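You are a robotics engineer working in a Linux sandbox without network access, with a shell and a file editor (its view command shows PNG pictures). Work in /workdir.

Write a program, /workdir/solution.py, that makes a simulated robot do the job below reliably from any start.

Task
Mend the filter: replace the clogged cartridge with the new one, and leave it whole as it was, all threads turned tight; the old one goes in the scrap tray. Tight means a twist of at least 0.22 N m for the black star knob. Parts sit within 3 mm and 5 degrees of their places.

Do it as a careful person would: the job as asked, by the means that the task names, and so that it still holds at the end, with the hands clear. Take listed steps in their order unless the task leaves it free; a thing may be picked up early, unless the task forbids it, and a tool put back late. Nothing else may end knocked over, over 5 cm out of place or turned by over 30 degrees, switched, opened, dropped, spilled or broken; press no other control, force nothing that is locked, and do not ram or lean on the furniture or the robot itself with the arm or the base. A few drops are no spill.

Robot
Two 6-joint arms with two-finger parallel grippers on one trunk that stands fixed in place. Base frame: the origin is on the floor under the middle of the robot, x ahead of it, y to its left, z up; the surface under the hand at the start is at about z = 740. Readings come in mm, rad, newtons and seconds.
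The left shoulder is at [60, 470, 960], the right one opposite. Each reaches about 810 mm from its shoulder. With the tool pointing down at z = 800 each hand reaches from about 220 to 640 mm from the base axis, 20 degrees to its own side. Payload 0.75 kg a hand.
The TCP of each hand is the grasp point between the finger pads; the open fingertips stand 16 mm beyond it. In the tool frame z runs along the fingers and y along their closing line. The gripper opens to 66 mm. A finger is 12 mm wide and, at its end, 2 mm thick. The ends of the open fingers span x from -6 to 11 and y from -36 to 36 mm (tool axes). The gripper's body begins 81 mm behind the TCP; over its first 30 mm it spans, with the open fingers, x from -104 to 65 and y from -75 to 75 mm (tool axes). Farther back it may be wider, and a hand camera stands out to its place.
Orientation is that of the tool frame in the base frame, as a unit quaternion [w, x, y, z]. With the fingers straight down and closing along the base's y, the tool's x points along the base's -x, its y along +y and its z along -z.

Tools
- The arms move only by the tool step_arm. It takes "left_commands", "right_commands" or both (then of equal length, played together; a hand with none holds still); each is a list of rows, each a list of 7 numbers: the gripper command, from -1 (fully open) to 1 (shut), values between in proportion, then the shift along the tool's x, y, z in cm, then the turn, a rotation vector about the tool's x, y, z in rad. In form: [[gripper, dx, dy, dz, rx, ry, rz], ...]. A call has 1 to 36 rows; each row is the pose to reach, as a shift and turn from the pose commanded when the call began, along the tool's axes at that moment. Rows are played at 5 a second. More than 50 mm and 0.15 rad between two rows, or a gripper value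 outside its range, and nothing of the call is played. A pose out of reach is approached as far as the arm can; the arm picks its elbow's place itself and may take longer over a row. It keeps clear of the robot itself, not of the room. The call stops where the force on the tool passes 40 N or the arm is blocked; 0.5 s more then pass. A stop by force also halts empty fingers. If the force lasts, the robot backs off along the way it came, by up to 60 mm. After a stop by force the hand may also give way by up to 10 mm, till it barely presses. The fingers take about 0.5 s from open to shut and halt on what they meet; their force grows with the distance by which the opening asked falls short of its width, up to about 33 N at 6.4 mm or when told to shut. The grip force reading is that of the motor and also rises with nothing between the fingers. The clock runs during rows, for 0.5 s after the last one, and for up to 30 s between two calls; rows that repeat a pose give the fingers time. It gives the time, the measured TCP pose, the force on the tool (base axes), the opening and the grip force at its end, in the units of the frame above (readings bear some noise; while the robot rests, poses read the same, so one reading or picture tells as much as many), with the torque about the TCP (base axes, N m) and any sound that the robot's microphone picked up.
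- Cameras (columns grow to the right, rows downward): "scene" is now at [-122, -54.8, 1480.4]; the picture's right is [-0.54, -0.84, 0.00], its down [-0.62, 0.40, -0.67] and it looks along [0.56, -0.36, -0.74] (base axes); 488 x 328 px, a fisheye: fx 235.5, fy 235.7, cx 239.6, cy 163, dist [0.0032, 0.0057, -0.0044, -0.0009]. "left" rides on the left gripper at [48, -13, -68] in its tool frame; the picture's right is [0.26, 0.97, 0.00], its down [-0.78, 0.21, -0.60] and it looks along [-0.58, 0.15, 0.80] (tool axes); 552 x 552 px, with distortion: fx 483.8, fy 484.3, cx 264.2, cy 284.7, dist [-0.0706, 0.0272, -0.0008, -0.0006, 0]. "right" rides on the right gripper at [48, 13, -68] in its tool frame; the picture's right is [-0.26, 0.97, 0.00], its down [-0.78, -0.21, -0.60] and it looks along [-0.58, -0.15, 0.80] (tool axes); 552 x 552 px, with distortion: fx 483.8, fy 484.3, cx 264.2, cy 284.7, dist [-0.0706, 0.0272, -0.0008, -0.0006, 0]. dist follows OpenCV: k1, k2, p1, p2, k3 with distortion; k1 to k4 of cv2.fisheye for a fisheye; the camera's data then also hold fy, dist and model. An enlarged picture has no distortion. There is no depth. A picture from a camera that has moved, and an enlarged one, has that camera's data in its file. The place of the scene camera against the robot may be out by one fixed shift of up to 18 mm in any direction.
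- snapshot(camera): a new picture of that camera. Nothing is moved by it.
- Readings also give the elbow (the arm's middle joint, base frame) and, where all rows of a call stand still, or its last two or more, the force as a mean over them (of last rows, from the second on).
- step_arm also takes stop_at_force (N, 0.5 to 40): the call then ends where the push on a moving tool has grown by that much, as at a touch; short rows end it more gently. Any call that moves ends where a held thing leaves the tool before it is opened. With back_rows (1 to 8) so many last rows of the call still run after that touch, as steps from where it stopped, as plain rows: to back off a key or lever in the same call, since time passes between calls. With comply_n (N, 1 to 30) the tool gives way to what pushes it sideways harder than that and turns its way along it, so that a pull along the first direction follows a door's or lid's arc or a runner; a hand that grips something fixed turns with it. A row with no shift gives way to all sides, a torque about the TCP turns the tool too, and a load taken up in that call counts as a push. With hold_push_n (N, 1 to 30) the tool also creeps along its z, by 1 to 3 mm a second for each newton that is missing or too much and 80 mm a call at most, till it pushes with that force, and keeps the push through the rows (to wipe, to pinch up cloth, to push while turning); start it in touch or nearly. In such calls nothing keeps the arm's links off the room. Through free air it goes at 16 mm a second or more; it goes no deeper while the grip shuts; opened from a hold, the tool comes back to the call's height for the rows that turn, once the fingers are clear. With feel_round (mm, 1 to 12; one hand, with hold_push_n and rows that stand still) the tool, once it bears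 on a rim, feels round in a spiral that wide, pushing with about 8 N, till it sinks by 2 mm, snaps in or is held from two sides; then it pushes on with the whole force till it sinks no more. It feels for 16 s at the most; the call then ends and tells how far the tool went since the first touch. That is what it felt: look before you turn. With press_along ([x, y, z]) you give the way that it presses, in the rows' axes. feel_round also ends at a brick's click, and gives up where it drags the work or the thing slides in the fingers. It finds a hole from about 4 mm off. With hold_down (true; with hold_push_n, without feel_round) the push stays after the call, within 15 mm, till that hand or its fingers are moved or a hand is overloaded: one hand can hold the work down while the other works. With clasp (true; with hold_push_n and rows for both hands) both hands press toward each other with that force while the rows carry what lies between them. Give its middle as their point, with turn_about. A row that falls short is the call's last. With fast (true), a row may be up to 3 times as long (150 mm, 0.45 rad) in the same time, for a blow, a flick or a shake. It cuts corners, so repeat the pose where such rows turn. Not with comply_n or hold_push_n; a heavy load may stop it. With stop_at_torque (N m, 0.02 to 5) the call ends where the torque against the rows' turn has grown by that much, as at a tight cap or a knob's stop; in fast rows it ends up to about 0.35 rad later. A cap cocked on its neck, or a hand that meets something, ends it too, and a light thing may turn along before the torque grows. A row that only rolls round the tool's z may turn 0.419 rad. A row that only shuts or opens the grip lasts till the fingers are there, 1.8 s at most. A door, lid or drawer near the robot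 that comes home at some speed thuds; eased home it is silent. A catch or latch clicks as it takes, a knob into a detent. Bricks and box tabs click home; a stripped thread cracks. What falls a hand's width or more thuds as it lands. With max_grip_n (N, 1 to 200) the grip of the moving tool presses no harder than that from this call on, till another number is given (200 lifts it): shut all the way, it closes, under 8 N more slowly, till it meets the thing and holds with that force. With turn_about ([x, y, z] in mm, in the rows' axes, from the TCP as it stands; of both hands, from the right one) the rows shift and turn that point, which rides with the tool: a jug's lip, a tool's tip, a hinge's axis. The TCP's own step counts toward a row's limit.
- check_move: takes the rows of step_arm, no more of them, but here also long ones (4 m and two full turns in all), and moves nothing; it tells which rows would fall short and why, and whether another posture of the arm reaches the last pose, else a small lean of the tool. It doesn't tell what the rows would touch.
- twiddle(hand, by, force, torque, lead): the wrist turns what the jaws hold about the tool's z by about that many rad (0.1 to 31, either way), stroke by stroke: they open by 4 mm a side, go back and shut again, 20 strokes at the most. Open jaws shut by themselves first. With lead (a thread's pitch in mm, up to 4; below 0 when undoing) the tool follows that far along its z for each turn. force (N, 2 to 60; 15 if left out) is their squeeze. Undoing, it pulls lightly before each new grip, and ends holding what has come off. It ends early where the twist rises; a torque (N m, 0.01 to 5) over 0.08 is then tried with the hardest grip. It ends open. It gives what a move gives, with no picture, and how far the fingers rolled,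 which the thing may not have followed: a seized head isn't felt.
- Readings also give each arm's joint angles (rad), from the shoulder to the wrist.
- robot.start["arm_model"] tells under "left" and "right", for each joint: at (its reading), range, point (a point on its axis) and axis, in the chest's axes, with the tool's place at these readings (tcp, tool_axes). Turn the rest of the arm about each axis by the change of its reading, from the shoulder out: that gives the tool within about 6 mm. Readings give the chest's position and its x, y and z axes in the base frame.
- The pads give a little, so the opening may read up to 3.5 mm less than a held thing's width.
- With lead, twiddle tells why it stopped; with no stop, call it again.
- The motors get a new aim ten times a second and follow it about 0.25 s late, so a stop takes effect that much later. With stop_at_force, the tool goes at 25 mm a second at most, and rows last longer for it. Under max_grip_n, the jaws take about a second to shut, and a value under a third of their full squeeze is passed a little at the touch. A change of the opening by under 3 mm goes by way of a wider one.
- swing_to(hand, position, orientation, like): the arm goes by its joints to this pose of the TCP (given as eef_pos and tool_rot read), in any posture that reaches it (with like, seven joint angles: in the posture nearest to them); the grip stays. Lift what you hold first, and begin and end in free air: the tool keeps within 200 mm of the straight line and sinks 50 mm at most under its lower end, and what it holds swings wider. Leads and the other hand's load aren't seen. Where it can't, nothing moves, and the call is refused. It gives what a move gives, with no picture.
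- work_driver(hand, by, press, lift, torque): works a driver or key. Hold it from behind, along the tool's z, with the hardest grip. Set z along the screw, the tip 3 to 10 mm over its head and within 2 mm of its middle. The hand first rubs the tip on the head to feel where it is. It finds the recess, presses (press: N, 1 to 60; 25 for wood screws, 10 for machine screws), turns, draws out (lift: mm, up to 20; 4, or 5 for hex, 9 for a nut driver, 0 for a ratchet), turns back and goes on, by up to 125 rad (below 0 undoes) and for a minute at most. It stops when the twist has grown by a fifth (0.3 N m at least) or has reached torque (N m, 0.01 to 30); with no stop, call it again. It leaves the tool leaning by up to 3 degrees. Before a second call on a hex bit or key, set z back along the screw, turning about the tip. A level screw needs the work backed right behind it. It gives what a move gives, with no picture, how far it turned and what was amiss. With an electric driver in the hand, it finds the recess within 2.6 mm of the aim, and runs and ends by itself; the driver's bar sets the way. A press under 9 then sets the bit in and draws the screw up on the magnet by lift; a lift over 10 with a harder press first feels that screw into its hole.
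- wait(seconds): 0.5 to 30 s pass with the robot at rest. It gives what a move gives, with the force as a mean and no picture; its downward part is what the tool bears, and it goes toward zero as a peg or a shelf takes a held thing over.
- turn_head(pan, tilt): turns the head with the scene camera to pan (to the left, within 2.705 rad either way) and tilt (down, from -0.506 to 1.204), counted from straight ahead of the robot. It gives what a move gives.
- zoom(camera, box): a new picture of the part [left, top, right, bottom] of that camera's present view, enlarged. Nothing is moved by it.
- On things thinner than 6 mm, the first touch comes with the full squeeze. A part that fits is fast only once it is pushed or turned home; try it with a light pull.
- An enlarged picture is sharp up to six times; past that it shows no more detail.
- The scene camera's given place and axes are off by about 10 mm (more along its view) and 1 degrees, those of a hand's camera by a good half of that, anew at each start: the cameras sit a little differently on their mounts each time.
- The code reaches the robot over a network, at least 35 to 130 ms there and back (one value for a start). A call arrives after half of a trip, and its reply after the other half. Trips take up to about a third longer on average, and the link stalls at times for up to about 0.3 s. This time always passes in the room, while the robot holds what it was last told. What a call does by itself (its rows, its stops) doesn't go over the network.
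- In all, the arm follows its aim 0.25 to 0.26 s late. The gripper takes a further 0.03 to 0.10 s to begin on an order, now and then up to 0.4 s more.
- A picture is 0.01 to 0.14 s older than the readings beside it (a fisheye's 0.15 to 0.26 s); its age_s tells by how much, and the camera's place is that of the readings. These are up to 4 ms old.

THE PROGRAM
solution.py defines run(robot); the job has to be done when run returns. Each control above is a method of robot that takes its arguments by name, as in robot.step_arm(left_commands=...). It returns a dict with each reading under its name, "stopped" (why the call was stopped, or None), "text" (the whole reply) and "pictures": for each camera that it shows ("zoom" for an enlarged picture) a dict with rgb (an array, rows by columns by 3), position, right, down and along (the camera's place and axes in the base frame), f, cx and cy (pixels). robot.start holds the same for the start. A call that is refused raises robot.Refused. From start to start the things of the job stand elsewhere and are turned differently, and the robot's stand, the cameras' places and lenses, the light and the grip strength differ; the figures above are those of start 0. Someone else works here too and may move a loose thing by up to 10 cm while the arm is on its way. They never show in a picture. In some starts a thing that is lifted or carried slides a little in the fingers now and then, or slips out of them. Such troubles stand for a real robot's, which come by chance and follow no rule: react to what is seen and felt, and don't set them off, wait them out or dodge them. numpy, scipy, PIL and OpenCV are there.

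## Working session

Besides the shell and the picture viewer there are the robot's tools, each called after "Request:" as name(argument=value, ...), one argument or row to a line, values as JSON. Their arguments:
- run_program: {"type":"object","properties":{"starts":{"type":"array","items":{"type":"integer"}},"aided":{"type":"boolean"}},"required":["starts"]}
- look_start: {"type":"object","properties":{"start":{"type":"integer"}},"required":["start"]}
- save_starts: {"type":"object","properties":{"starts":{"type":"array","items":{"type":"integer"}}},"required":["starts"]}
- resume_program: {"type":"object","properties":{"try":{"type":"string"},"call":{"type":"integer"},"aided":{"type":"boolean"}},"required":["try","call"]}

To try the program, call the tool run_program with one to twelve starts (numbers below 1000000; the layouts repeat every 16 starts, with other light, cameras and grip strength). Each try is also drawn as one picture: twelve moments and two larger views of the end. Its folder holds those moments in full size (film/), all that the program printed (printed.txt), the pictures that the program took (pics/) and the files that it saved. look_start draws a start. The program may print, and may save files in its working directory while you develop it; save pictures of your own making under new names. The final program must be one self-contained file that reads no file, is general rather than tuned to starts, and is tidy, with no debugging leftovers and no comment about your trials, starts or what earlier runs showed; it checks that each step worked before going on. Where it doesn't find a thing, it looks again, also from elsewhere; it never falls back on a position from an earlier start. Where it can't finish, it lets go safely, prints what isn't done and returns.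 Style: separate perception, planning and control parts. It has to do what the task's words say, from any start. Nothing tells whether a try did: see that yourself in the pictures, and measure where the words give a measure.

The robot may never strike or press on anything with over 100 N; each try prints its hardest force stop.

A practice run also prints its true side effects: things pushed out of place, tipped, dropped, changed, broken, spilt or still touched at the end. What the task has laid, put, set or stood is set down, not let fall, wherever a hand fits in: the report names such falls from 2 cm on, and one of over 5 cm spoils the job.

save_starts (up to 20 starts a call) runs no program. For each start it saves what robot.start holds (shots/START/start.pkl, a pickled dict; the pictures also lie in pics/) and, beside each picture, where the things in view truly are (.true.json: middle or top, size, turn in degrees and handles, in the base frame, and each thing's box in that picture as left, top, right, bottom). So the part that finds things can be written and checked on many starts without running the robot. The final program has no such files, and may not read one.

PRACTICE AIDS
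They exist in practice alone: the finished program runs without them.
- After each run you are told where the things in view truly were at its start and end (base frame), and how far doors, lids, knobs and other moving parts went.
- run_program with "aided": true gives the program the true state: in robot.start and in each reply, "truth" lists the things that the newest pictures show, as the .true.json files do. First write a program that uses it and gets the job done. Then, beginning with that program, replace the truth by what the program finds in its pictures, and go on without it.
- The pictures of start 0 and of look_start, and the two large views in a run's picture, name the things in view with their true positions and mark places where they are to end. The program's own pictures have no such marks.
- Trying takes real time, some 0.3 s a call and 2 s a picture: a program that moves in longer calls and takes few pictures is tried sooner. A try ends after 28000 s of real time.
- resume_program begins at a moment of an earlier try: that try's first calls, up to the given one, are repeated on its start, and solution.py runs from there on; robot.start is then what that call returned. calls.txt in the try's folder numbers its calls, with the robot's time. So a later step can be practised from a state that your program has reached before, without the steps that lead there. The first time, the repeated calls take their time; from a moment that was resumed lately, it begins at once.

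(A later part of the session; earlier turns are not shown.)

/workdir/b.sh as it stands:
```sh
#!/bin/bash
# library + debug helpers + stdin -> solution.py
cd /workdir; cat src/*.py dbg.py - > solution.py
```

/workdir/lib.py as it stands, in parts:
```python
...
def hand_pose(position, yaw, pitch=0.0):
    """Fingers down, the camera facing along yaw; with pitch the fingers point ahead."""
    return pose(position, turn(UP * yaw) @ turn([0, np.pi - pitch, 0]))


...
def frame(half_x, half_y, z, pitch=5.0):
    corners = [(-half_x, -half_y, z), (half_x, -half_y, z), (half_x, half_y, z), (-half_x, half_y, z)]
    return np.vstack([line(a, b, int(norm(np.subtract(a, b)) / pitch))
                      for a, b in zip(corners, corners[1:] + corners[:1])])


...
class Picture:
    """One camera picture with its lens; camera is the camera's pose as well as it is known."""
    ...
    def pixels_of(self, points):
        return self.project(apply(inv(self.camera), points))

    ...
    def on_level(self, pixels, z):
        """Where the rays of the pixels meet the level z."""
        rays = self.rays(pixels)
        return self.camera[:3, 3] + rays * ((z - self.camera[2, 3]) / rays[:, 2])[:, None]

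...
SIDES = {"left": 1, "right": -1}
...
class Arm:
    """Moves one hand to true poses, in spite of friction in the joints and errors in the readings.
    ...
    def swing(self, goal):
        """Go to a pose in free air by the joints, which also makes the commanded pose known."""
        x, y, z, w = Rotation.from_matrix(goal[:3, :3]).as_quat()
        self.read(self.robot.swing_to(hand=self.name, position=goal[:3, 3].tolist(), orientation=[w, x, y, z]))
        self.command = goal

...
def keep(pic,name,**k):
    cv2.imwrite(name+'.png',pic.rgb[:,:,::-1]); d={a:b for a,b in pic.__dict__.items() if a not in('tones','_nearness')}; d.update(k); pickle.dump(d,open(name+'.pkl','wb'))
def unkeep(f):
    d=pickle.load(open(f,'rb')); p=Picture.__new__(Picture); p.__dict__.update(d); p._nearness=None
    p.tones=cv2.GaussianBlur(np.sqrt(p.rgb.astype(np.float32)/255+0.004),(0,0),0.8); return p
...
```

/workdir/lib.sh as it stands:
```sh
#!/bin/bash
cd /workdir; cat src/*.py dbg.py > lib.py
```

Request:
run_program(
  starts=[2,7],
  aided=true,
)

```text
start 2: the program ran to its end; ended at 250 s after 102 calls; force stops 0; side effects: none; picture: runs/017_start2/film.png
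truly, at the start (base frame, mm): cartridge middle [370.0, -196.0, 782.0], turned -43.0 degrees; filter hood middle [315.0, 20.0, 853.0], turned -90.0 degrees; black star knob middle [315.0, 78.0, 830.0], turned -90.0 degrees; black star knob middle [315.0, -38.0, 830.0], turned -90.0 degrees; scrap top [395.0, 270.0, 744.0], turned -90.0 degrees; scrap tray middle [395.0, 270.0, 755.0], turned -90.0 degrees; leaflet middle [650.0, 29.0, 873.0], turned -96.0 degrees
truly, at the end (base frame, mm): cartridge middle [370.0, -196.0, 782.0], turned -43.0 degrees; filter hood middle [315.0, 20.0, 853.0], turned -90.0 degrees; black star knob middle [315.0, 78.0, 830.0], turned -90.0 degrees; black star knob middle [315.0, -38.0, 830.0], turned -90.0 degrees; scrap top [395.0, 270.0, 744.0], turned -90.0 degrees; scrap tray middle [395.0, 270.0, 755.0], turned -90.0 degrees; leaflet middle [650.0, 29.0, 873.0], turned -96.0 degrees
0 plain mean [-0.14  0.4  -0.88] sd [0.55 0.31 0.76 0.11 0.12 0.1 ] | q mean [-0.4  1.   1.3 -0.1 -0.3  0.4] sd [1.2 2.6 3.4 1.3 3.4 2.5]
0 d12 mean [-0.38 -0.03 -0.61] sd [0.71 0.49 2.89 0.26 0.37 0.14] | q mean [ 0.3 -0.4  2.8  0.6 -2.6 -0.4] sd [0.6 6.4 2.7 1.7 3.6 3.1]
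0 d6 mean [-0.39  0.4  -0.52] sd [0.52 0.76 2.89 0.2  0.24 0.1 ] | q mean [-0.3 -0.8  3.2  0.6 -1.6 -1.7] sd [1.5 5.5 3.  1.3 2.  2.9]
0 d8long mean [-0.46  0.49 -1.77] sd [0.74 0.66 2.55 0.25 0.28 0.1 ] | q mean [-0.2  2.6  1.7  0.3  0.1 -1.7] sd [0.9 5.3 3.9 1.2 2.6 2.2]
0 d20 mean [-0.8   0.41 -1.58] sd [0.77 0.58 2.46 0.25 0.26 0.09] | q mean [ 0.2  0.6  4.5  0.7 -2.3 -1.4] sd [1.2 5.8 2.8 1.4 3.3 1.8]
1 plain mean [ 0.12  0.04 -0.11] sd [0.7  0.59 1.16 0.1  0.13 0.13] | q mean [-0.6  1.3 -1.5  1.   2.1 -0.3] sd [1.9 3.8 2.6 2.5 3.4 4.4]
1 d12 mean [ 0.36 -0.14  0.06] sd [0.64 1.02 1.85 0.26 0.26 0.14] | q mean [-0.4  1.1 -1.8 -0.2  1.4 -0.3] sd [1.7 5.2 2.6 3.2 3.4 4. ]
1 d6 mean [0.37 0.14 0.42] sd [1.18 1.03 1.94 0.22 0.31 0.11] | q mean [-0.9 -0.5 -1.4 -0.5  2.2 -1. ] sd [1.8 4.5 3.5 3.2 2.1 4.5]
1 d8long mean [ 0.26 -0.26  1.02] sd [0.72 0.83 1.59 0.25 0.26 0.13] | q mean [-0.3 -2.2 -1.7  1.3  2.6 -1.9] sd [1.4 4.6 2.2 3.2 2.5 4.8]
1 d20 mean [ 0.42 -0.17  0.66] sd [0.58 0.52 1.04 0.2  0.17 0.07] | q mean [-0.6 -0.7 -2.1  0.5  2.4 -1.5] sd [1.8 2.9 1.7 4.  2.6 4.7]

start 7: the program ran to its end; ended at 245 s after 102 calls; force stops 0; side effects: none; picture: runs/017_start7/film.png
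truly, at the start (base frame, mm): cartridge middle [295.0, -124.0, 782.0], turned 76.0 degrees; filter hood middle [415.0, 70.0, 853.0], turned -90.0 degrees; black star knob middle [415.0, 128.0, 830.0], turned -90.0 degrees; black star knob middle [415.0, 12.0, 830.0], turned -90.0 degrees; scrap top [495.0, 320.0, 744.0], turned -90.0 degrees; scrap tray middle [495.0, 320.0, 755.0], turned -90.0 degrees; leaflet middle [718.0, -5.0, 873.0], turned -86.0 degrees
truly, at the end (base frame, mm): cartridge middle [295.0, -124.0, 782.0], turned 76.0 degrees; filter hood middle [415.0, 70.0, 853.0], turned -90.0 degrees; black star knob middle [415.0, 128.0, 830.0], turned -90.0 degrees; black star knob middle [415.0, 12.0, 830.0], turned -90.0 degrees; scrap top [495.0, 320.0, 744.0], turned -90.0 degrees; scrap tray middle [495.0, 320.0, 755.0], turned -90.0 degrees; leaflet middle [718.0, -5.0, 873.0], turned -86.0 degrees
0 plain mean [ 0.35  0.26 -0.4 ] sd [0.59 0.67 1.16 0.13 0.09 0.08] | q mean [-0.4  1.7 -1.5 -1.1  1.2  0. ] sd [0.8 2.3 4.2 1.4 2.5 2. ]
0 d12 mean [ 0.02  0.3  -0.45] sd [0.77 0.72 3.13 0.27 0.26 0.12] | q mean [-0.1  0.4  1.  -1.1 -0.6 -0. ] sd [1.7 6.8 4.  1.7 2.9 2.5]
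0 d6 mean [-0.19  0.54 -1.96] sd [0.51 0.55 3.18 0.28 0.24 0.07] | q mean [ 0.3  2.6  2.4 -2.2 -1.6 -1. ] sd [1.2 7.  3.3 1.1 2.1 1.5]
0 d8long mean [-0.09  0.36 -1.05] sd [0.81 0.75 3.3  0.29 0.3  0.1 ] | q mean [ 0.   1.3  1.5 -1.1 -1.  -0.8] sd [0.9 5.8 3.5 1.4 2.  1.9]
0 d20 mean [-0.14  0.38 -1.11] sd [0.84 1.12 3.03 0.31 0.3  0.12] | q mean [-0.1  0.1  3.8 -0.6 -3.7 -0.5] sd [1.6 5.2 3.6 1.4 2.7 2.6]
1 plain mean [0.22 0.13 0.12] sd [0.62 0.56 1.09 0.12 0.18 0.12] | q mean [-0.7  0.2 -0.9 -0.1  1.4 -0.9] sd [2.2 2.7 2.  5.8 2.6 7.2]
1 d12 mean [ 0.26 -0.26  0.71] sd [0.49 0.59 1.67 0.2  0.29 0.08] | q mean [-0.8 -1.3 -1.4  2.5  1.6 -1.9] sd [2.  5.3 2.  3.9 2.4 4.2]
1 d6 mean [-0.02  0.12  0.48] sd [0.75 0.96 1.93 0.27 0.23 0.11] | q mean [-0.5 -1.8  0.2  1.   1.  -3.4] sd [1.6 4.9 2.1 4.4 1.7 5.9]
1 d8long mean [ 0.75 -0.41  1.66] sd [0.68 0.55 1.41 0.23 0.27 0.15] | q mean [-0.9 -3.6 -2.2  0.7  2.1 -1.6] sd [1.6 4.3 0.8 3.  3.1 5.7]
1 d20 mean [ 0.05 -0.36  0.97] sd [0.61 0.74 1.09 0.18 0.18 0.1 ] | q mean [ 0.5 -2.1 -1.6  0.6  3.   0.4] sd [2.4 3.3 2.1 3.9 2.7 5.9]
```

```bash
cd /workdir; cat runs/017*/printed.txt
```

```text
0 plain mean [-0.14  0.4  -0.88] sd [0.55 0.31 0.76 0.11 0.12 0.1 ] | q mean [-0.4  1.   1.3 -0.1 -0.3  0.4] sd [1.2 2.6 3.4 1.3 3.4 2.5]
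0 d12 mean [-0.38 -0.03 -0.61] sd [0.71 0.49 2.89 0.26 0.37 0.14] | q mean [ 0.3 -0.4  2.8  0.6 -2.6 -0.4] sd [0.6 6.4 2.7 1.7 3.6 3.1]
0 d6 mean [-0.39  0.4  -0.52] sd [0.52 0.76 2.89 0.2  0.24 0.1 ] | q mean [-0.3 -0.8  3.2  0.6 -1.6 -1.7] sd [1.5 5.5 3.  1.3 2.  2.9]
0 d8long mean [-0.46  0.49 -1.77] sd [0.74 0.66 2.55 0.25 0.28 0.1 ] | q mean [-0.2  2.6  1.7  0.3  0.1 -1.7] sd [0.9 5.3 3.9 1.2 2.6 2.2]
0 d20 mean [-0.8   0.41 -1.58] sd [0.77 0.58 2.46 0.25 0.26 0.09] | q mean [ 0.2  0.6  4.5  0.7 -2.3 -1.4] sd [1.2 5.8 2.8 1.4 3.3 1.8]
1 plain mean [ 0.12  0.04 -0.11] sd [0.7  0.59 1.16 0.1  0.13 0.13] | q mean [-0.6  1.3 -1.5  1.   2.1 -0.3] sd [1.9 3.8 2.6 2.5 3.4 4.4]
1 d12 mean [ 0.36 -0.14  0.06] sd [0.64 1.02 1.85 0.26 0.26 0.14] | q mean [-0.4  1.1 -1.8 -0.2  1.4 -0.3] sd [1.7 5.2 2.6 3.2 3.4 4. ]
1 d6 mean [0.37 0.14 0.42] sd [1.18 1.03 1.94 0.22 0.31 0.11] | q mean [-0.9 -0.5 -1.4 -0.5  2.2 -1. ] sd [1.8 4.5 3.5 3.2 2.1 4.5]
1 d8long mean [ 0.26 -0.26  1.02] sd [0.72 0.83 1.59 0.25 0.26 0.13] | q mean [-0.3 -2.2 -1.7  1.3  2.6 -1.9] sd [1.4 4.6 2.2 3.2 2.5 4.8]
1 d20 mean [ 0.42 -0.17  0.66] sd [0.58 0.52 1.04 0.2  0.17 0.07] | q mean [-0.6 -0.7 -2.1  0.5  2.4 -1.5] sd [1.8 2.9 1.7 4.  2.6 4.7]
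0 plain mean [ 0.35  0.26 -0.4 ] sd [0.59 0.67 1.16 0.13 0.09 0.08] | q mean [-0.4  1.7 -1.5 -1.1  1.2  0. ] sd [0.8 2.3 4.2 1.4 2.5 2. ]
0 d12 mean [ 0.02  0.3  -0.45] sd [0.77 0.72 3.13 0.27 0.26 0.12] | q mean [-0.1  0.4  1.  -1.1 -0.6 -0. ] sd [1.7 6.8 4.  1.7 2.9 2.5]
0 d6 mean [-0.19  0.54 -1.96] sd [0.51 0.55 3.18 0.28 0.24 0.07] | q mean [ 0.3  2.6  2.4 -2.2 -1.6 -1. ] sd [1.2 7.  3.3 1.1 2.1 1.5]
0 d8long mean [-0.09  0.36 -1.05] sd [0.81 0.75 3.3  0.29 0.3  0.1 ] | q mean [ 0.   1.3  1.5 -1.1 -1.  -0.8] sd [0.9 5.8 3.5 1.4 2.  1.9]
0 d20 mean [-0.14  0.38 -1.11] sd [0.84 1.12 3.03 0.31 0.3  0.12] | q mean [-0.1  0.1  3.8 -0.6 -3.7 -0.5] sd [1.6 5.2 3.6 1.4 2.7 2.6]
1 plain mean [0.22 0.13 0.12] sd [0.62 0.56 1.09 0.12 0.18 0.12] | q mean [-0.7  0.2 -0.9 -0.1  1.4 -0.9] sd [2.2 2.7 2.  5.8 2.6 7.2]
1 d12 mean [ 0.26 -0.26  0.71] sd [0.49 0.59 1.67 0.2  0.29 0.08] | q mean [-0.8 -1.3 -1.4  2.5  1.6 -1.9] sd [2.  5.3 2.  3.9 2.4 4.2]
1 d6 mean [-0.02  0.12  0.48] sd [0.75 0.96 1.93 0.27 0.23 0.11] | q mean [-0.5 -1.8  0.2  1.   1.  -3.4] sd [1.6 4.9 2.1 4.4 1.7 5.9]
1 d8long mean [ 0.75 -0.41  1.66] sd [0.68 0.55 1.41 0.23 0.27 0.15] | q mean [-0.9 -3.6 -2.2  0.7  2.1 -1.6] sd [1.6 4.3 0.8 3.  3.1 5.7]
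1 d20 mean [ 0.05 -0.36  0.97] sd [0.61 0.74 1.09 0.18 0.18 0.1 ] | q mean [ 0.5 -2.1 -1.6  0.6  3.   0.4] sd [2.4 3.3 2.1 3.9 2.7 5.9]
```

```bash
cd /workdir
cat runs/003_start2/pics/006_zoom.json; python -c "
import cv2;print(cv2.imread('/workdir/runs/003_start2/pics/006_zoom.png').shape)"
./b.sh <<'EOF'
def run(robot):
    A={n:Arm(robot,n) for n in SIDES}
    for n,a in A.items(): a.swing(hand_pose([260,a.side*520,1020],0,0))
    r=robot.turn_head(pan=0,tilt=0.93); print(r['pictures'].keys())
    r=robot.snapshot(camera='scene'); p=Picture(r['pictures']['scene']); keep(p,'s',truth=r['truth'])
    px=p.pixels_of(np.array([(x,y,740.) for x in(120,760) for y in(-480,480)])); box=[*px.min(0),*px.max(0)]; print(box,p.camera[:3,3])
    r=robot.zoom(camera='scene',box=[int(b) for b in box]); p=Picture(r['pictures']['zoom']); keep(p,'z',truth=r['truth']); print(p.size,p.focal)
EOF
```

```text
{"position": [-119.6, 4.5, 1464.8], "right": [0.0511, -0.9987, 0.0], "down": [-0.841, -0.043, -0.5393], "along": [0.5386, 0.0275, -0.8421], "f": 1406.0, "cx": 235.3, "cy": 281.1, "age_s": 0.222}(488, 488, 3)
```

Request:
run_program(
  starts=[0,1,3,4,6,8,10,11,12,13,14,15],
  aided=true,
)

```text
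start 0: the program ran to its end; ended at 6 s after 5 calls; force stops 0; side effects: none; picture: runs/018_start0/film.png
truly, at the start (base frame, mm): cartridge middle [337.0, -256.0, 782.0], turned -34.0 degrees; filter hood middle [365.0, -80.0, 853.0], turned -90.0 degrees; black star knob middle [365.0, -22.0, 830.0], turned -90.0 degrees; black star knob middle [365.0, -138.0, 830.0], turned -90.0 degrees; scrap top [445.0, 170.0, 744.0], turned -90.0 degrees; scrap tray middle [445.0, 170.0, 755.0], turned -90.0 degrees; leaflet middle [660.0, -113.0, 873.0], turned -97.0 degrees
truly, at the end (base frame, mm): cartridge middle [337.0, -256.0, 782.0], turned -34.0 degrees; filter hood middle [365.0, -80.0, 853.0], turned -90.0 degrees; black star knob middle [365.0, -22.0, 830.0], turned -90.0 degrees; black star knob middle [365.0, -138.0, 830.0], turned -90.0 degrees; scrap top [445.0, 170.0, 744.0], turned -90.0 degrees
dict_keys([])
[np.float64(105.6295611904786), np.float64(110.73991274899461), np.float64(373.8110146068875), np.float64(232.8797045124236)] [-113.4    0.1 1471.2]
[488 488] [369.6 369.6]

start 1: the program ran to its end; ended at 6 s after 5 calls; force stops 0; side effects: none; picture: runs/018_start1/film.png
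truly, at the start (base frame, mm): cartridge middle [279.0, -174.0, 782.0], turned -112.0 degrees; filter hood middle [315.0, 70.0, 853.0], turned -90.0 degrees; black star knob middle [315.0, 128.0, 830.0], turned -90.0 degrees; black star knob middle [315.0, 12.0, 830.0], turned -90.0 degrees; scrap top [395.0, 320.0, 744.0], turned -90.0 degrees; scrap tray middle [395.0, 320.0, 755.0], turned -90.0 degrees; leaflet middle [587.0, 171.0, 873.0], turned -87.0 degrees
truly, at the end (base frame, mm): cartridge middle [279.0, -174.0, 782.0], turned -112.0 degrees; filter hood middle [315.0, 70.0, 853.0], turned -90.0 degrees; black star knob middle [315.0, 128.0, 830.0], turned -90.0 degrees; black star knob middle [315.0, 12.0, 830.0], turned -90.0 degrees; scrap top [395.0, 320.0, 744.0], turned -90.0 degrees; scrap tray middle [395.0, 320.0, 755.0], turned -90.0 degrees
dict_keys([])
[np.float64(105.4996137362277), np.float64(111.33057986573809), np.float64(373.7003862637723), np.float64(233.23046050108817)] [-113.3    0.  1471.4]
[488 488] [369.3 369.3]

start 3: the program ran to its end; ended at 6 s after 5 calls; force stops 0; side effects: none; picture: runs/018_start3/film.png
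truly, at the start (base frame, mm): cartridge middle [406.0, -196.0, 782.0], turned -116.0 degrees; filter hood middle [415.0, 70.0, 853.0], turned -90.0 degrees; black star knob middle [415.0, 128.0, 830.0], turned -90.0 degrees; black star knob middle [415.0, 12.0, 830.0], turned -90.0 degrees; scrap top [495.0, 320.0, 744.0], turned -90.0 degrees
truly, at the end (base frame, mm): cartridge middle [406.0, -196.0, 782.0], turned -116.0 degrees; filter hood middle [415.0, 70.0, 853.0], turned -90.0 degrees; black star knob middle [415.0, 128.0, 830.0], turned -90.0 degrees; black star knob middle [415.0, 12.0, 830.0], turned -90.0 degrees; scrap top [495.0, 320.0, 744.0], turned -90.0 degrees; scrap tray middle [495.0, 320.0, 755.0], turned -90.0 degrees
dict_keys([])
[np.float64(105.64013613189454), np.float64(110.65622340675779), np.float64(373.8017086842634), np.float64(232.8078238894578)] [-113.5    0.1 1471.2]
[488 488] [369.6 369.6]

start 4: the program ran to its end; ended at 6 s after 5 calls; force stops 0; side effects: none; picture: runs/018_start4/film.png
truly, at the start (base frame, mm): cartridge middle [341.0, -156.0, 782.0], turned 16.0 degrees; filter hood middle [465.0, -80.0, 853.0], turned -90.0 degrees; black star knob middle [465.0, -22.0, 830.0], turned -90.0 degrees; black star knob middle [465.0, -138.0, 830.0], turned -90.0 degrees; scrap top [545.0, 170.0, 744.0], turned -90.0 degrees; scrap tray middle [545.0, 170.0, 755.0], turned -90.0 degrees
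truly, at the end (base frame, mm): cartridge middle [341.0, -156.0, 782.0], turned 16.0 degrees; filter hood middle [465.0, -80.0, 853.0], turned -90.0 degrees; black star knob middle [465.0, -22.0, 830.0], turned -90.0 degrees; black star knob middle [465.0, -138.0, 830.0], turned -90.0 degrees; scrap top [545.0, 170.0, 744.0], turned -90.0 degrees
dict_keys([])
[np.float64(105.74478824562044), np.float64(111.02832068253984), np.float64(373.9286269699281), np.float64(233.3796233950099)] [-113.3    0.2 1471.4]
[488 488] [369.3 369.3]

start 6: the program ran to its end; ended at 5 s after 5 calls; force stops 0; side effects: none; picture: runs/018_start6/film.png
truly, at the start (base frame, mm): cartridge middle [302.0, -198.0, 782.0], turned 92.0 degrees; filter hood middle [415.0, -30.0, 853.0], turned -90.0 degrees; black star knob middle [415.0, 28.0, 830.0], turned -90.0 degrees; black star knob middle [415.0, -88.0, 830.0], turned -90.0 degrees; scrap top [495.0, 220.0, 744.0], turned -90.0 degrees; scrap tray middle [495.0, 220.0, 755.0], turned -90.0 degrees; leaflet middle [619.0, -136.0, 873.0], turned -81.0 degrees
truly, at the end (base frame, mm): cartridge middle [302.0, -198.0, 782.0], turned 92.0 degrees; filter hood middle [415.0, -30.0, 853.0], turned -90.0 degrees; black star knob middle [415.0, 28.0, 830.0], turned -90.0 degrees; black star knob middle [415.0, -88.0, 830.0], turned -90.0 degrees; scrap top [495.0, 220.0, 744.0], turned -90.0 degrees
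dict_keys([])
[np.float64(105.56043560852135), np.float64(110.97910497192484), np.float64(373.7661230556711), np.float64(232.983485314287)] [-113.4    0.1 1471.2]
[488 488] [369.6 369.6]

start 8: the program ran to its end; ended at 5 s after 5 calls; force stops 0; side effects: none; picture: runs/018_start8/film.png
truly, at the start (base frame, mm): cartridge middle [473.0, -265.0, 782.0], turned -90.0 degrees; filter hood middle [415.0, 70.0, 853.0], turned -90.0 degrees; black star knob middle [415.0, 128.0, 830.0], turned -90.0 degrees; black star knob middle [415.0, 12.0, 830.0], turned -90.0 degrees; scrap top [495.0, 320.0, 744.0], turned -90.0 degrees; scrap tray middle [495.0, 320.0, 755.0], turned -90.0 degrees
truly, at the end (base frame, mm): cartridge middle [473.0, -265.0, 782.0], turned -90.0 degrees; filter hood middle [415.0, 70.0, 853.0], turned -90.0 degrees; black star knob middle [415.0, 128.0, 830.0], turned -90.0 degrees; black star knob middle [415.0, 12.0, 830.0], turned -90.0 degrees; scrap top [495.0, 320.0, 744.0], turned -90.0 degrees; scrap tray middle [495.0, 320.0, 755.0], turned -90.0 degrees
dict_keys([])
[np.float64(105.43645359917443), np.float64(110.58258287496061), np.float64(373.61149351803743), np.float64(232.64144733536284)] [-113.5   -0.1 1471.1]
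[488 488] [369.6 369.6]

start 10: the program ran to its end; ended at 5 s after 5 calls; force stops 0; side effects: none; picture: runs/018_start10/film.png
truly, at the start (base frame, mm): cartridge middle [513.0, -220.0, 782.0], turned -23.0 degrees; filter hood middle [365.0, -30.0, 853.0], turned -90.0 degrees; black star knob middle [365.0, 28.0, 830.0], turned -90.0 degrees; black star knob middle [365.0, -88.0, 830.0], turned -90.0 degrees; scrap top [445.0, 220.0, 744.0], turned -90.0 degrees; scrap tray middle [445.0, 220.0, 755.0], turned -90.0 degrees; leaflet middle [648.0, 107.0, 873.0], turned -88.0 degrees
truly, at the end (base frame, mm): cartridge middle [513.0, -220.0, 782.0], turned -23.0 degrees; filter hood middle [365.0, -30.0, 853.0], turned -90.0 degrees; black star knob middle [365.0, 28.0, 830.0], turned -90.0 degrees; black star knob middle [365.0, -88.0, 830.0], turned -90.0 degrees; scrap top [445.0, 220.0, 744.0], turned -90.0 degrees; scrap tray middle [445.0, 220.0, 755.0], turned -90.0 degrees
dict_keys([])
[np.float64(105.36228915018094), np.float64(110.88615449747957), np.float64(373.54795793858), np.float64(233.08878744411203)] [-113.3   -0.1 1471.3]
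[488 488] [369.3 369.3]

start 11: the program ran to its end; ended at 6 s after 5 calls; force stops 0; side effects: none; picture: runs/018_start11/film.png
truly, at the start (base frame, mm): cartridge middle [230.0, -213.0, 782.0], turned -139.0 degrees; filter hood middle [315.0, 20.0, 853.0], turned -90.0 degrees; black star knob middle [315.0, 78.0, 830.0], turned -90.0 degrees; black star knob middle [315.0, -38.0, 830.0], turned -90.0 degrees; scrap top [395.0, 270.0, 744.0], turned -90.0 degrees; scrap tray middle [395.0, 270.0, 755.0], turned -90.0 degrees; leaflet middle [616.0, 136.0, 873.0], turned -88.0 degrees
truly, at the end (base frame, mm): cartridge middle [230.0, -213.0, 782.0], turned -139.0 degrees; filter hood middle [315.0, 20.0, 853.0], turned -90.0 degrees; black star knob middle [315.0, 78.0, 830.0], turned -90.0 degrees; black star knob middle [315.0, -38.0, 830.0], turned -90.0 degrees; scrap top [395.0, 270.0, 744.0], turned -90.0 degrees; scrap tray middle [395.0, 270.0, 755.0], turned -90.0 degrees
dict_keys([])
[np.float64(105.62431949768552), np.float64(111.27433698599488), np.float64(373.8408828005105), np.float64(233.4433003088363)] [-113.2    0.1 1471.4]
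[488 488] [369.3 369.3]

start 12: the program ran to its end; ended at 6 s after 5 calls; force stops 0; side effects: none; picture: runs/018_start12/film.png
truly, at the start (base frame, mm): cartridge middle [472.0, -285.0, 782.0], turned 54.0 degrees; filter hood middle [365.0, 20.0, 853.0], turned -90.0 degrees; black star knob middle [365.0, 78.0, 830.0], turned -90.0 degrees; black star knob middle [365.0, -38.0, 830.0], turned -90.0 degrees; scrap top [445.0, 270.0, 744.0], turned -90.0 degrees; scrap tray middle [445.0, 270.0, 755.0], turned -90.0 degrees; leaflet middle [692.0, -47.0, 873.0], turned -78.0 degrees
truly, at the end (base frame, mm): cartridge middle [472.0, -285.0, 782.0], turned 54.0 degrees; filter hood middle [365.0, 20.0, 853.0], turned -90.0 degrees; black star knob middle [365.0, 78.0, 830.0], turned -90.0 degrees; black star knob middle [365.0, -38.0, 830.0], turned -90.0 degrees; scrap top [445.0, 270.0, 744.0], turned -90.0 degrees; scrap tray middle [445.0, 270.0, 755.0], turned -90.0 degrees
dict_keys([])
[np.float64(105.37685482023164), np.float64(111.27629496166769), np.float64(373.5912284657518), np.float64(233.39492228372671)] [-113.2   -0.1 1471.4]
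[488 488] [369.3 369.3]

start 13: the program ran to its end; ended at 6 s after 5 calls; force stops 0; side effects: none; picture: runs/018_start13/film.png
truly, at the start (base frame, mm): cartridge middle [377.0, -77.0, 782.0], turned 141.0 degrees; filter hood middle [465.0, 70.0, 853.0], turned -90.0 degrees; black star knob middle [465.0, 128.0, 830.0], turned -90.0 degrees; black star knob middle [465.0, 12.0, 830.0], turned -90.0 degrees; scrap top [545.0, 320.0, 744.0], turned -90.0 degrees
truly, at the end (base frame, mm): cartridge middle [377.0, -77.0, 782.0], turned 141.0 degrees; filter hood middle [465.0, 70.0, 853.0], turned -90.0 degrees; black star knob middle [465.0, 128.0, 830.0], turned -90.0 degrees; black star knob middle [465.0, 12.0, 830.0], turned -90.0 degrees; scrap top [545.0, 320.0, 744.0], turned -90.0 degrees; scrap tray middle [545.0, 320.0, 755.0], turned -90.0 degrees
dict_keys([])
[np.float64(105.47227471234297), np.float64(111.13095295605785), np.float64(373.67840541764383), np.float64(233.1079981999236)] [-113.3    0.  1471.3]
[488 488] [369.3 369.3]

start 14: the program ran to its end; ended at 6 s after 5 calls; force stops 0; side effects: none; picture: runs/018_start14/film.png
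truly, at the start (base frame, mm): cartridge middle [361.0, -263.0, 782.0], turned -127.0 degrees; filter hood middle [315.0, 20.0, 853.0], turned -90.0 degrees; black star knob middle [315.0, 78.0, 830.0], turned -90.0 degrees; black star knob middle [315.0, -38.0, 830.0], turned -90.0 degrees; scrap top [395.0, 270.0, 744.0], turned -90.0 degrees; scrap tray middle [395.0, 270.0, 755.0], turned -90.0 degrees; leaflet middle [595.0, -100.0, 873.0], turned -69.0 degrees
truly, at the end (base frame, mm): cartridge middle [361.0, -263.0, 782.0], turned -127.0 degrees; filter hood middle [315.0, 20.0, 853.0], turned -90.0 degrees; black star knob middle [315.0, 78.0, 830.0], turned -90.0 degrees; black star knob middle [315.0, -38.0, 830.0], turned -90.0 degrees; scrap top [395.0, 270.0, 744.0], turned -90.0 degrees; scrap tray middle [395.0, 270.0, 755.0], turned -90.0 degrees
dict_keys([])
[np.float64(105.51133221301808), np.float64(110.65369335339734), np.float64(373.6886677869819), np.float64(232.57745135047975)] [-113.5   -0.  1471.1]
[488 488] [369.6 369.6]

start 15: the program ran to its end; ended at 6 s after 5 calls; force stops 0; side effects: none; picture: runs/018_start15/film.png
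truly, at the start (base frame, mm): cartridge middle [460.0, 11.0, 782.0], turned 63.0 degrees; filter hood middle [315.0, 20.0, 853.0], turned -90.0 degrees; black star knob middle [315.0, 78.0, 830.0], turned -90.0 degrees; black star knob middle [315.0, -38.0, 830.0], turned -90.0 degrees; scrap top [395.0, 270.0, 744.0], turned -90.0 degrees; scrap tray middle [395.0, 270.0, 755.0], turned -90.0 degrees; leaflet middle [659.0, -32.0, 873.0], turned -88.0 degrees
truly, at the end (base frame, mm): cartridge middle [460.0, 11.0, 782.0], turned 63.0 degrees; filter hood middle [315.0, 20.0, 853.0], turned -90.0 degrees; black star knob middle [315.0, 78.0, 830.0], turned -90.0 degrees; black star knob middle [315.0, -38.0, 830.0], turned -90.0 degrees; scrap top [395.0, 270.0, 744.0], turned -90.0 degrees; scrap tray middle [395.0, 270.0, 755.0], turned -90.0 degrees
dict_keys([])
[np.float64(105.40790040488187), np.float64(110.92684408889487), np.float64(373.5839232020344), np.float64(233.02207030884597)] [-113.4   -0.1 1471.3]
[488 488] [369.3 369.3]
```

```bash
cd /workdir; python - <<'EOF'
import cv2,numpy as np,glob
ims=[cv2.imread(f'runs/018_start{s}/z.png') for s in(0,1,3,4,6,8,10,11,12,13,14,15)]
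print([i.shape for i in ims]); ims=[cv2.resize(i,(640,360),interpolation=cv2.INTER_AREA) for i in ims]
cv2.imwrite('tmp/a.png',np.vstack([np.hstack(ims[i:i+3]) for i in range(0,12,3)]))
EOF
```

```text
[(488, 488, 3), (488, 488, 3), (488, 488, 3), (488, 488, 3), (488, 488, 3), (488, 488, 3), (488, 488, 3), (488, 488, 3), (488, 488, 3), (488, 488, 3), (488, 488, 3), (488, 488, 3)]
```

View /workdir/tmp/a.png

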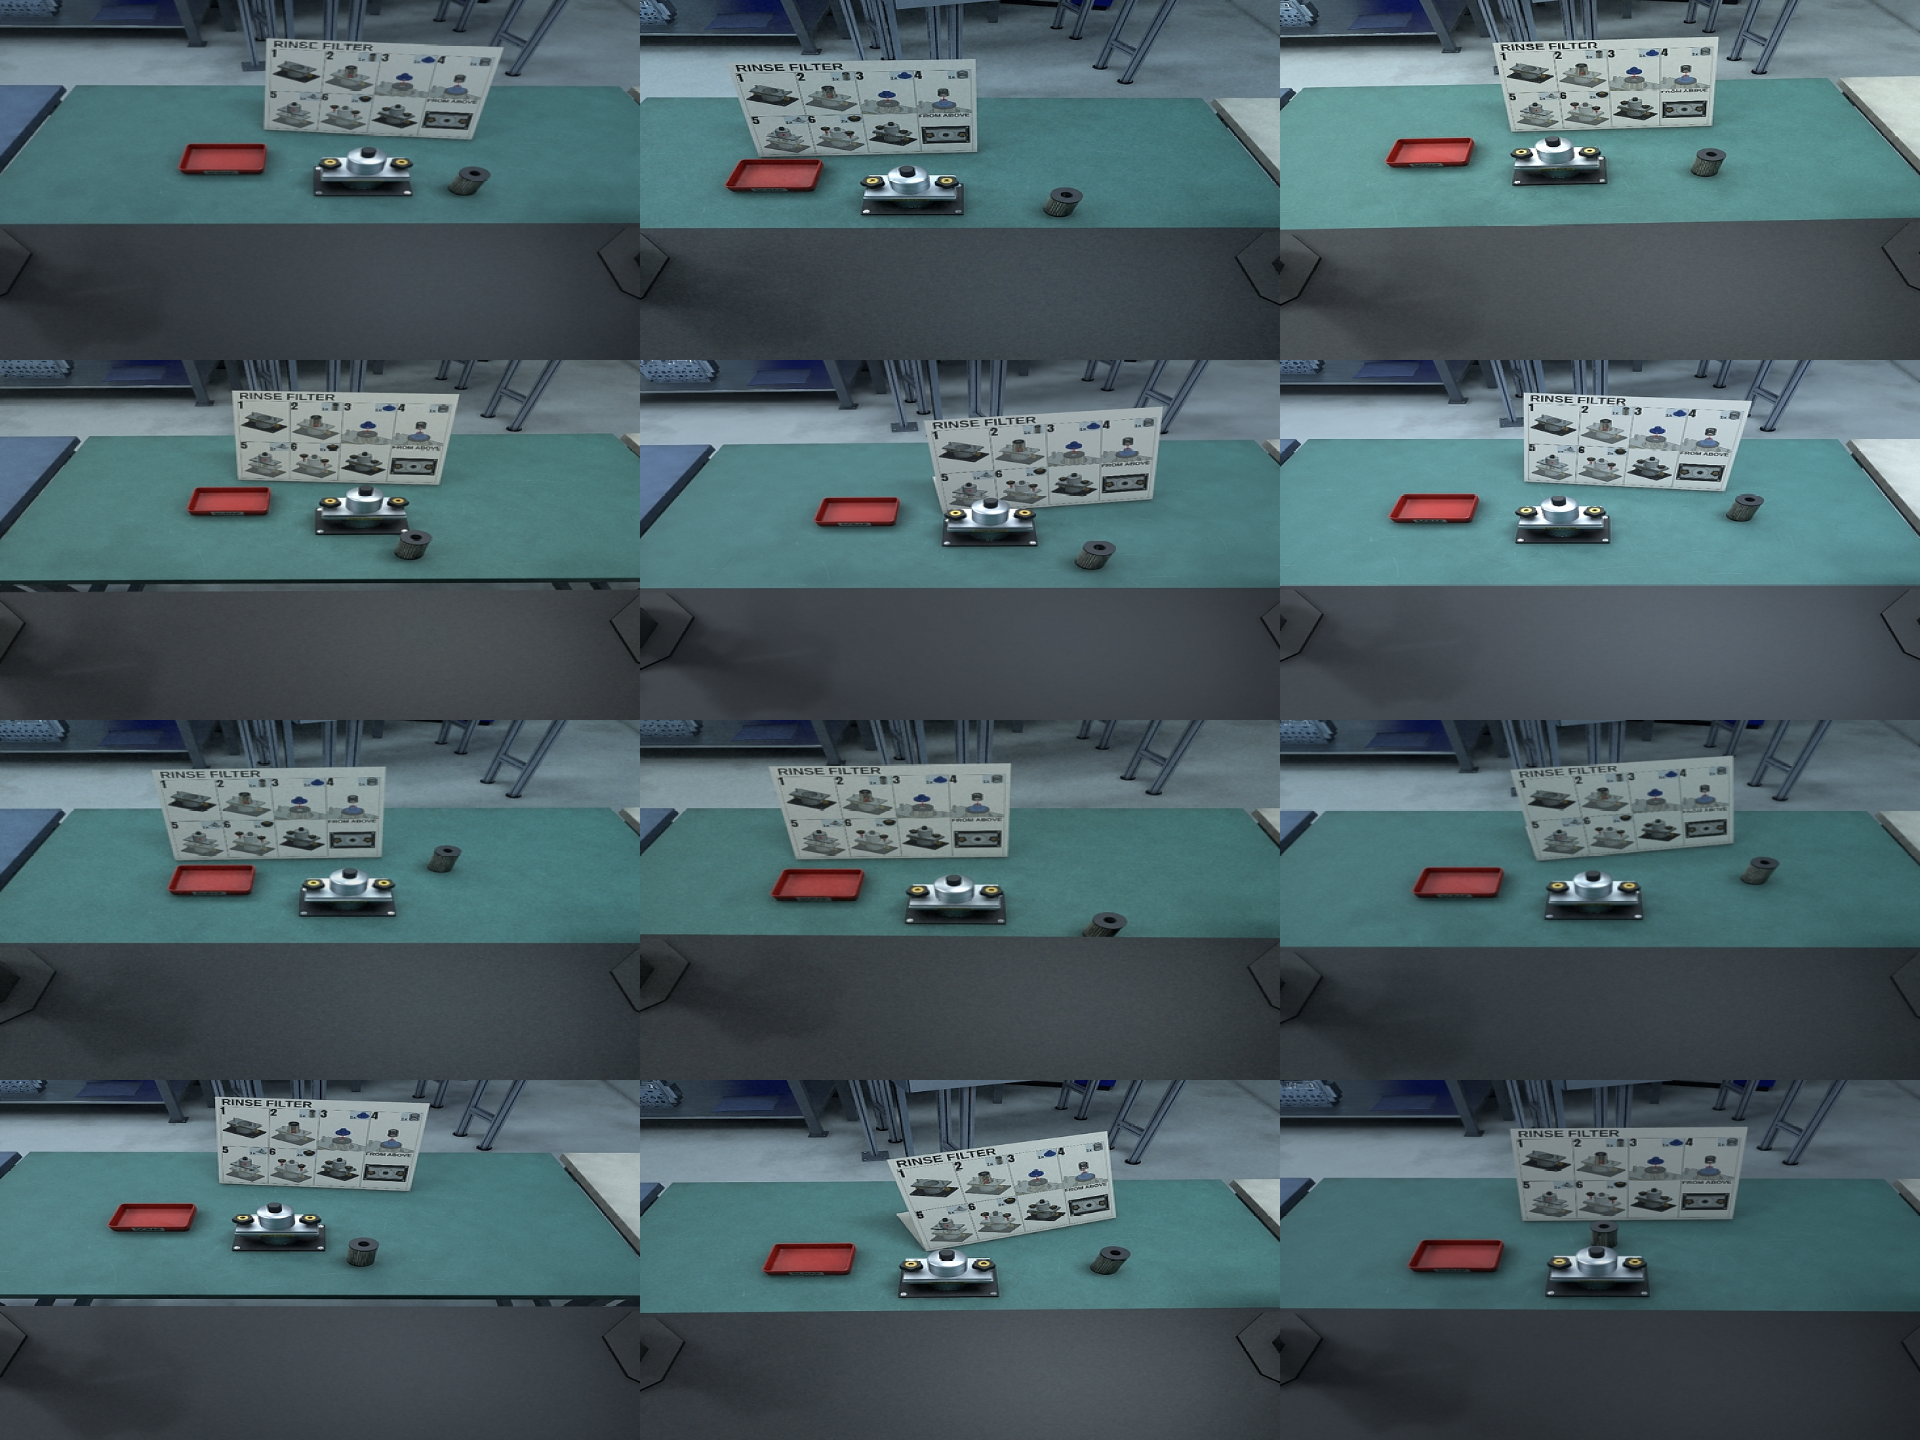

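```bash
cd /workdir; ./lib.sh; cat > m2.py <<'EOF'
from lib import *
import glob
def green(p):
    t=p.tones; return (t[...,1]-t[...,0])/(t[...,1]+t[...,0])
for f in sorted(glob.glob('runs/018*/z.pkl')):
    p=unkeep(f); g=green(p); pts=[]
    for c in(100,244,388):
        r=np.where(g[:,c]>0.09)[0].max(); pts.append((c,r+.5))
    print(f,[p.on_level(np.array(pts),z)[:,0] for z in(740,800,830)])
for f in ['runs/013_start2/g3.pkl']:
    p=unkeep(f); g=green(p); pts=[(np.where(g[r,:200]>0.09)[0].min(),r) for r in(10,80,150)]
    print(f,p.camera[:3,3],[p.on_level(np.array(pts),z)[:,0] for z in(740,780,800,830)])
p=unkeep('runs/018_start4/z.pkl'); cv2.imwrite('tmp/a.png',np.hstack([cv2.resize((255*(q.rgb[:,:,::-1]/255)**.6).astype(np.uint8),(800,800),interpolation=cv2.INTER_CUBIC) for q in(p,unkeep('runs/013_start2/g3.pkl'))]))
EOF
python m2.py; ls runs/016*/film
```

```text
runs/018_start0/z.pkl [array([235.16, 235.54, 235.92]), array([206.56, 206.91, 207.26]), array([192.26, 192.59, 192.92])]
runs/018_start1/z.pkl [array([219.03, 219.03, 219.03]), array([191.77, 191.77, 191.77]), array([178.13, 178.13, 178.13])]
runs/018_start10/z.pkl [array([234.26, 236.13, 235.67]), array([205.74, 207.46, 207.04]), array([191.49, 193.13, 192.72])]
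runs/018_start11/z.pkl [array([258.72, 256.72, 254.73]), array([228.21, 226.38, 224.55]), array([212.95, 211.2 , 209.46])]
runs/018_start12/z.pkl [array([221.76, 221.41, 218.79]), array([194.28, 193.96, 191.56]), array([180.54, 180.24, 177.94])]
runs/018_start13/z.pkl [array([243.95, 243.84, 241.38]), array([214.64, 214.54, 212.28]), array([199.98, 199.89, 197.73])]
runs/018_start14/z.pkl [array([209.63, 214.12, 218.65]), array([183.11, 187.24, 191.39]), array([169.85, 173.79, 177.76])]
runs/018_start15/z.pkl [array([217.94, 213.1 , 210.53]), array([190.75, 186.31, 183.96]), array([177.16, 172.91, 170.67])]
runs/018_start3/z.pkl [array([223.21, 235.19, 247.38]), array([195.58, 206.58, 217.77]), array([181.77, 192.27, 202.96])]
runs/018_start4/z.pkl [array([208.63, 232.2 , 232.92]), array([182.22, 203.86, 204.52]), array([169.01, 189.69, 190.32])]
runs/018_start6/z.pkl [array([222.27, 224.72, 224.87]), array([194.73, 196.97, 197.12]), array([180.95, 183.1 , 183.24])]
runs/018_start8/z.pkl [array([230.32, 232.42, 229.88]), array([202.1 , 204.03, 201.7 ]), array([187.99, 189.84, 187.61])]
runs/013_start2/g3.pkl [211.21 201.69 899.49] [array([140.43, 168.1 , 144.81]), array([158.18, 178.91, 161.46]), array([167.06, 184.32, 169.78]), array([180.37, 192.42, 182.27])]
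00_432s.png
01_432s.png
02_457s.png
03_457s.png
04_482s.png
05_482s.png
06_509s.png
07_509s.png
08_537s.png
09_537s.png
10_554s.png
11_554s.png
```

View /workdir/runs/016_start2/film.png

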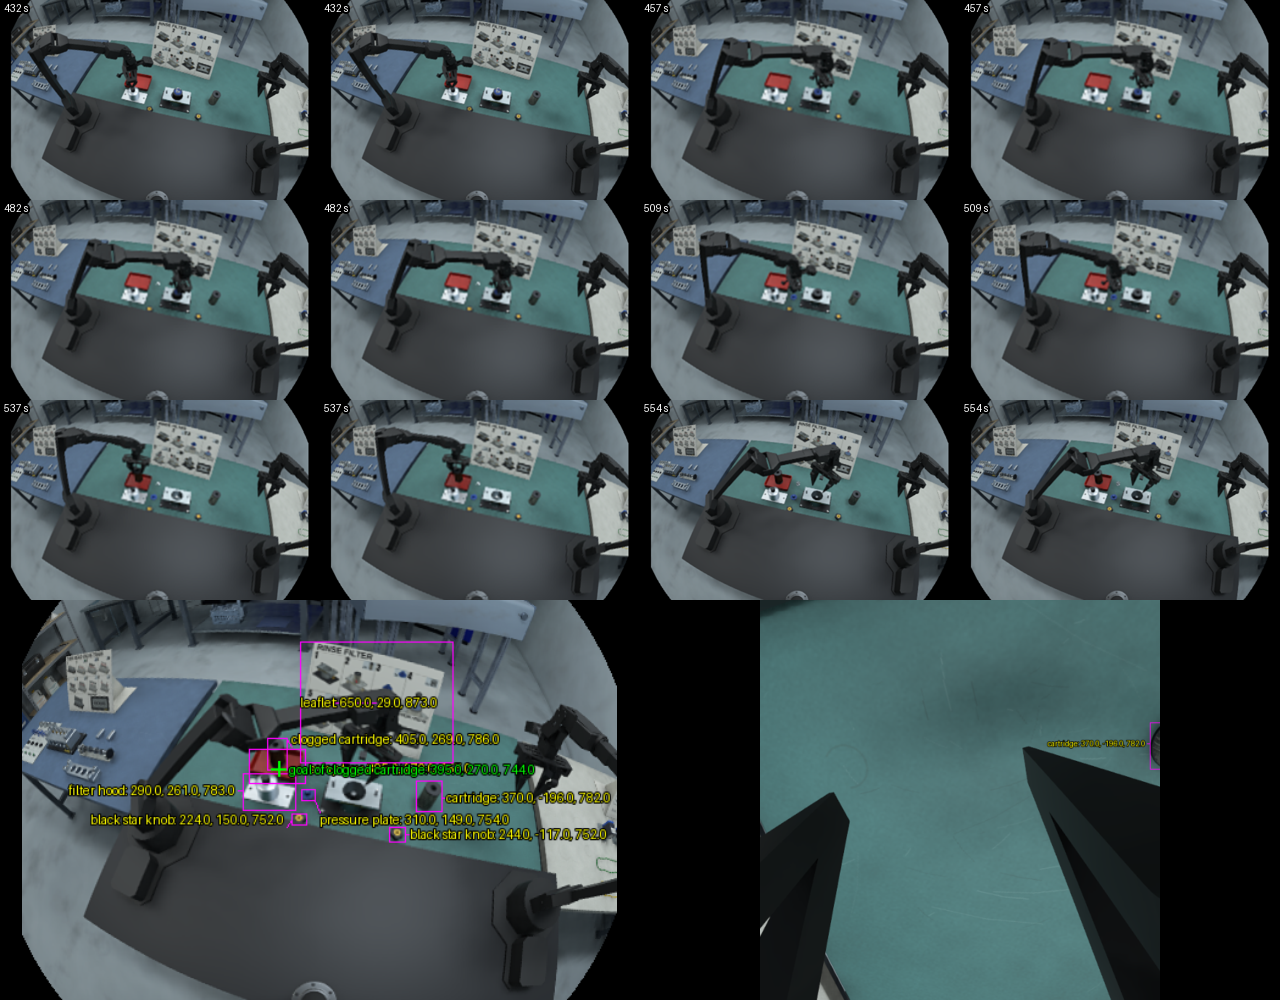

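```bash
cd /workdir
cat > m3.py <<'EOF'
from lib import *
import glob
def tableness(p):
    t=cv2.GaussianBlur(p.tones,(0,0),1.0); s=t.sum(2)
    ch=np.dstack([t[...,1]-t[...,0],t[...,1]-t[...,2]])/s[...,None]
    g=(ch[...,0]>0.03)&(np.abs(ch[...,1])<0.03)&(s>0.9)
    ref=np.median(ch[g],0); br=np.median(s[g])
    d=np.hypot((ch[...,0]-ref[0])/ref[0]/0.4,(ch[...,1]-ref[1])/0.016)
    print(ref*100,br,ch[g].std(0)*100)
    return (d<1)&(s>0.6*br)&(s<1.25*br)
fs=['runs/018_start%d/z'%s for s in(1,3,8,11)]+['runs/013_start2/g3','runs/015_start2/s6','runs/016_start2/p6','runs/014_start2/c0','runs/016_start2/d0','runs/014_start2/d2']+[f[:-4] for f in sorted(glob.glob('runs/007*/*.pkl'))[::5] if 'st' not in f.split('/')[-1]][:5]
ims=[]
for f in fs:
    p=unkeep(f+'.pkl'); m=tableness(p); im=(255*(p.rgb[:,:,::-1]/255)**.7).astype(np.uint8); im[m]=im[m]//2+np.array([0,100,0],np.uint8); ims.append(cv2.resize(im,(380,380),interpolation=cv2.INTER_AREA))
while len(ims)%5: ims.append(ims[0]*0)
cv2.imwrite('tmp/a.png',np.vstack([np.hstack(ims[i:i+5]) for i in range(0,len(ims),5)]))
EOF
python m3.py
```

```text
[ 7.09 -0.71] 1.8866218 [2.11 0.65]
[6.65 0.04] 2.1040034 [1.32 0.76]
[ 6.97 -0.61] 2.151172 [1.11 0.5 ]
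[ 7.18 -0.09] 1.842885 [1.6  0.81]
[6.05 0.29] 1.8826299 [0.99 0.27]
[6.09 0.37] 1.927943 [0.77 0.17]
[5.77 0.29] 1.9812875 [0.96 0.27]
[6.02 0.32] 2.134625 [0.89 0.23]
[6.16 0.32] 2.0937207 [0.87 0.23]
[6.2  0.32] 2.124682 [0.92 0.33]Traceback (most recent call last):
  File "/workdir/m3.py", line 14, in <module>
    p=unkeep(f+'.pkl'); m=tableness(p); im=(255*(p.rgb[:,:,::-1]/255)**.7).astype(np.uint8); im[m]=im[m]//2+np.array([0,100,0],np.uint8); ims.append(cv2.resize(im,(380,380),interpolation=cv2.INTER_AREA))
  File "/workdir/lib.py", line 724, in unkeep
    d=pickle.load(open(f,'rb')); p=Picture.__new__(Picture); p.__dict__.update(d); p._nearness=None
                                                             ~~~~~~~~~~~~~~~~~^^^
ValueError: dictionary update sequence element #0 has length 252; 2 is required
```

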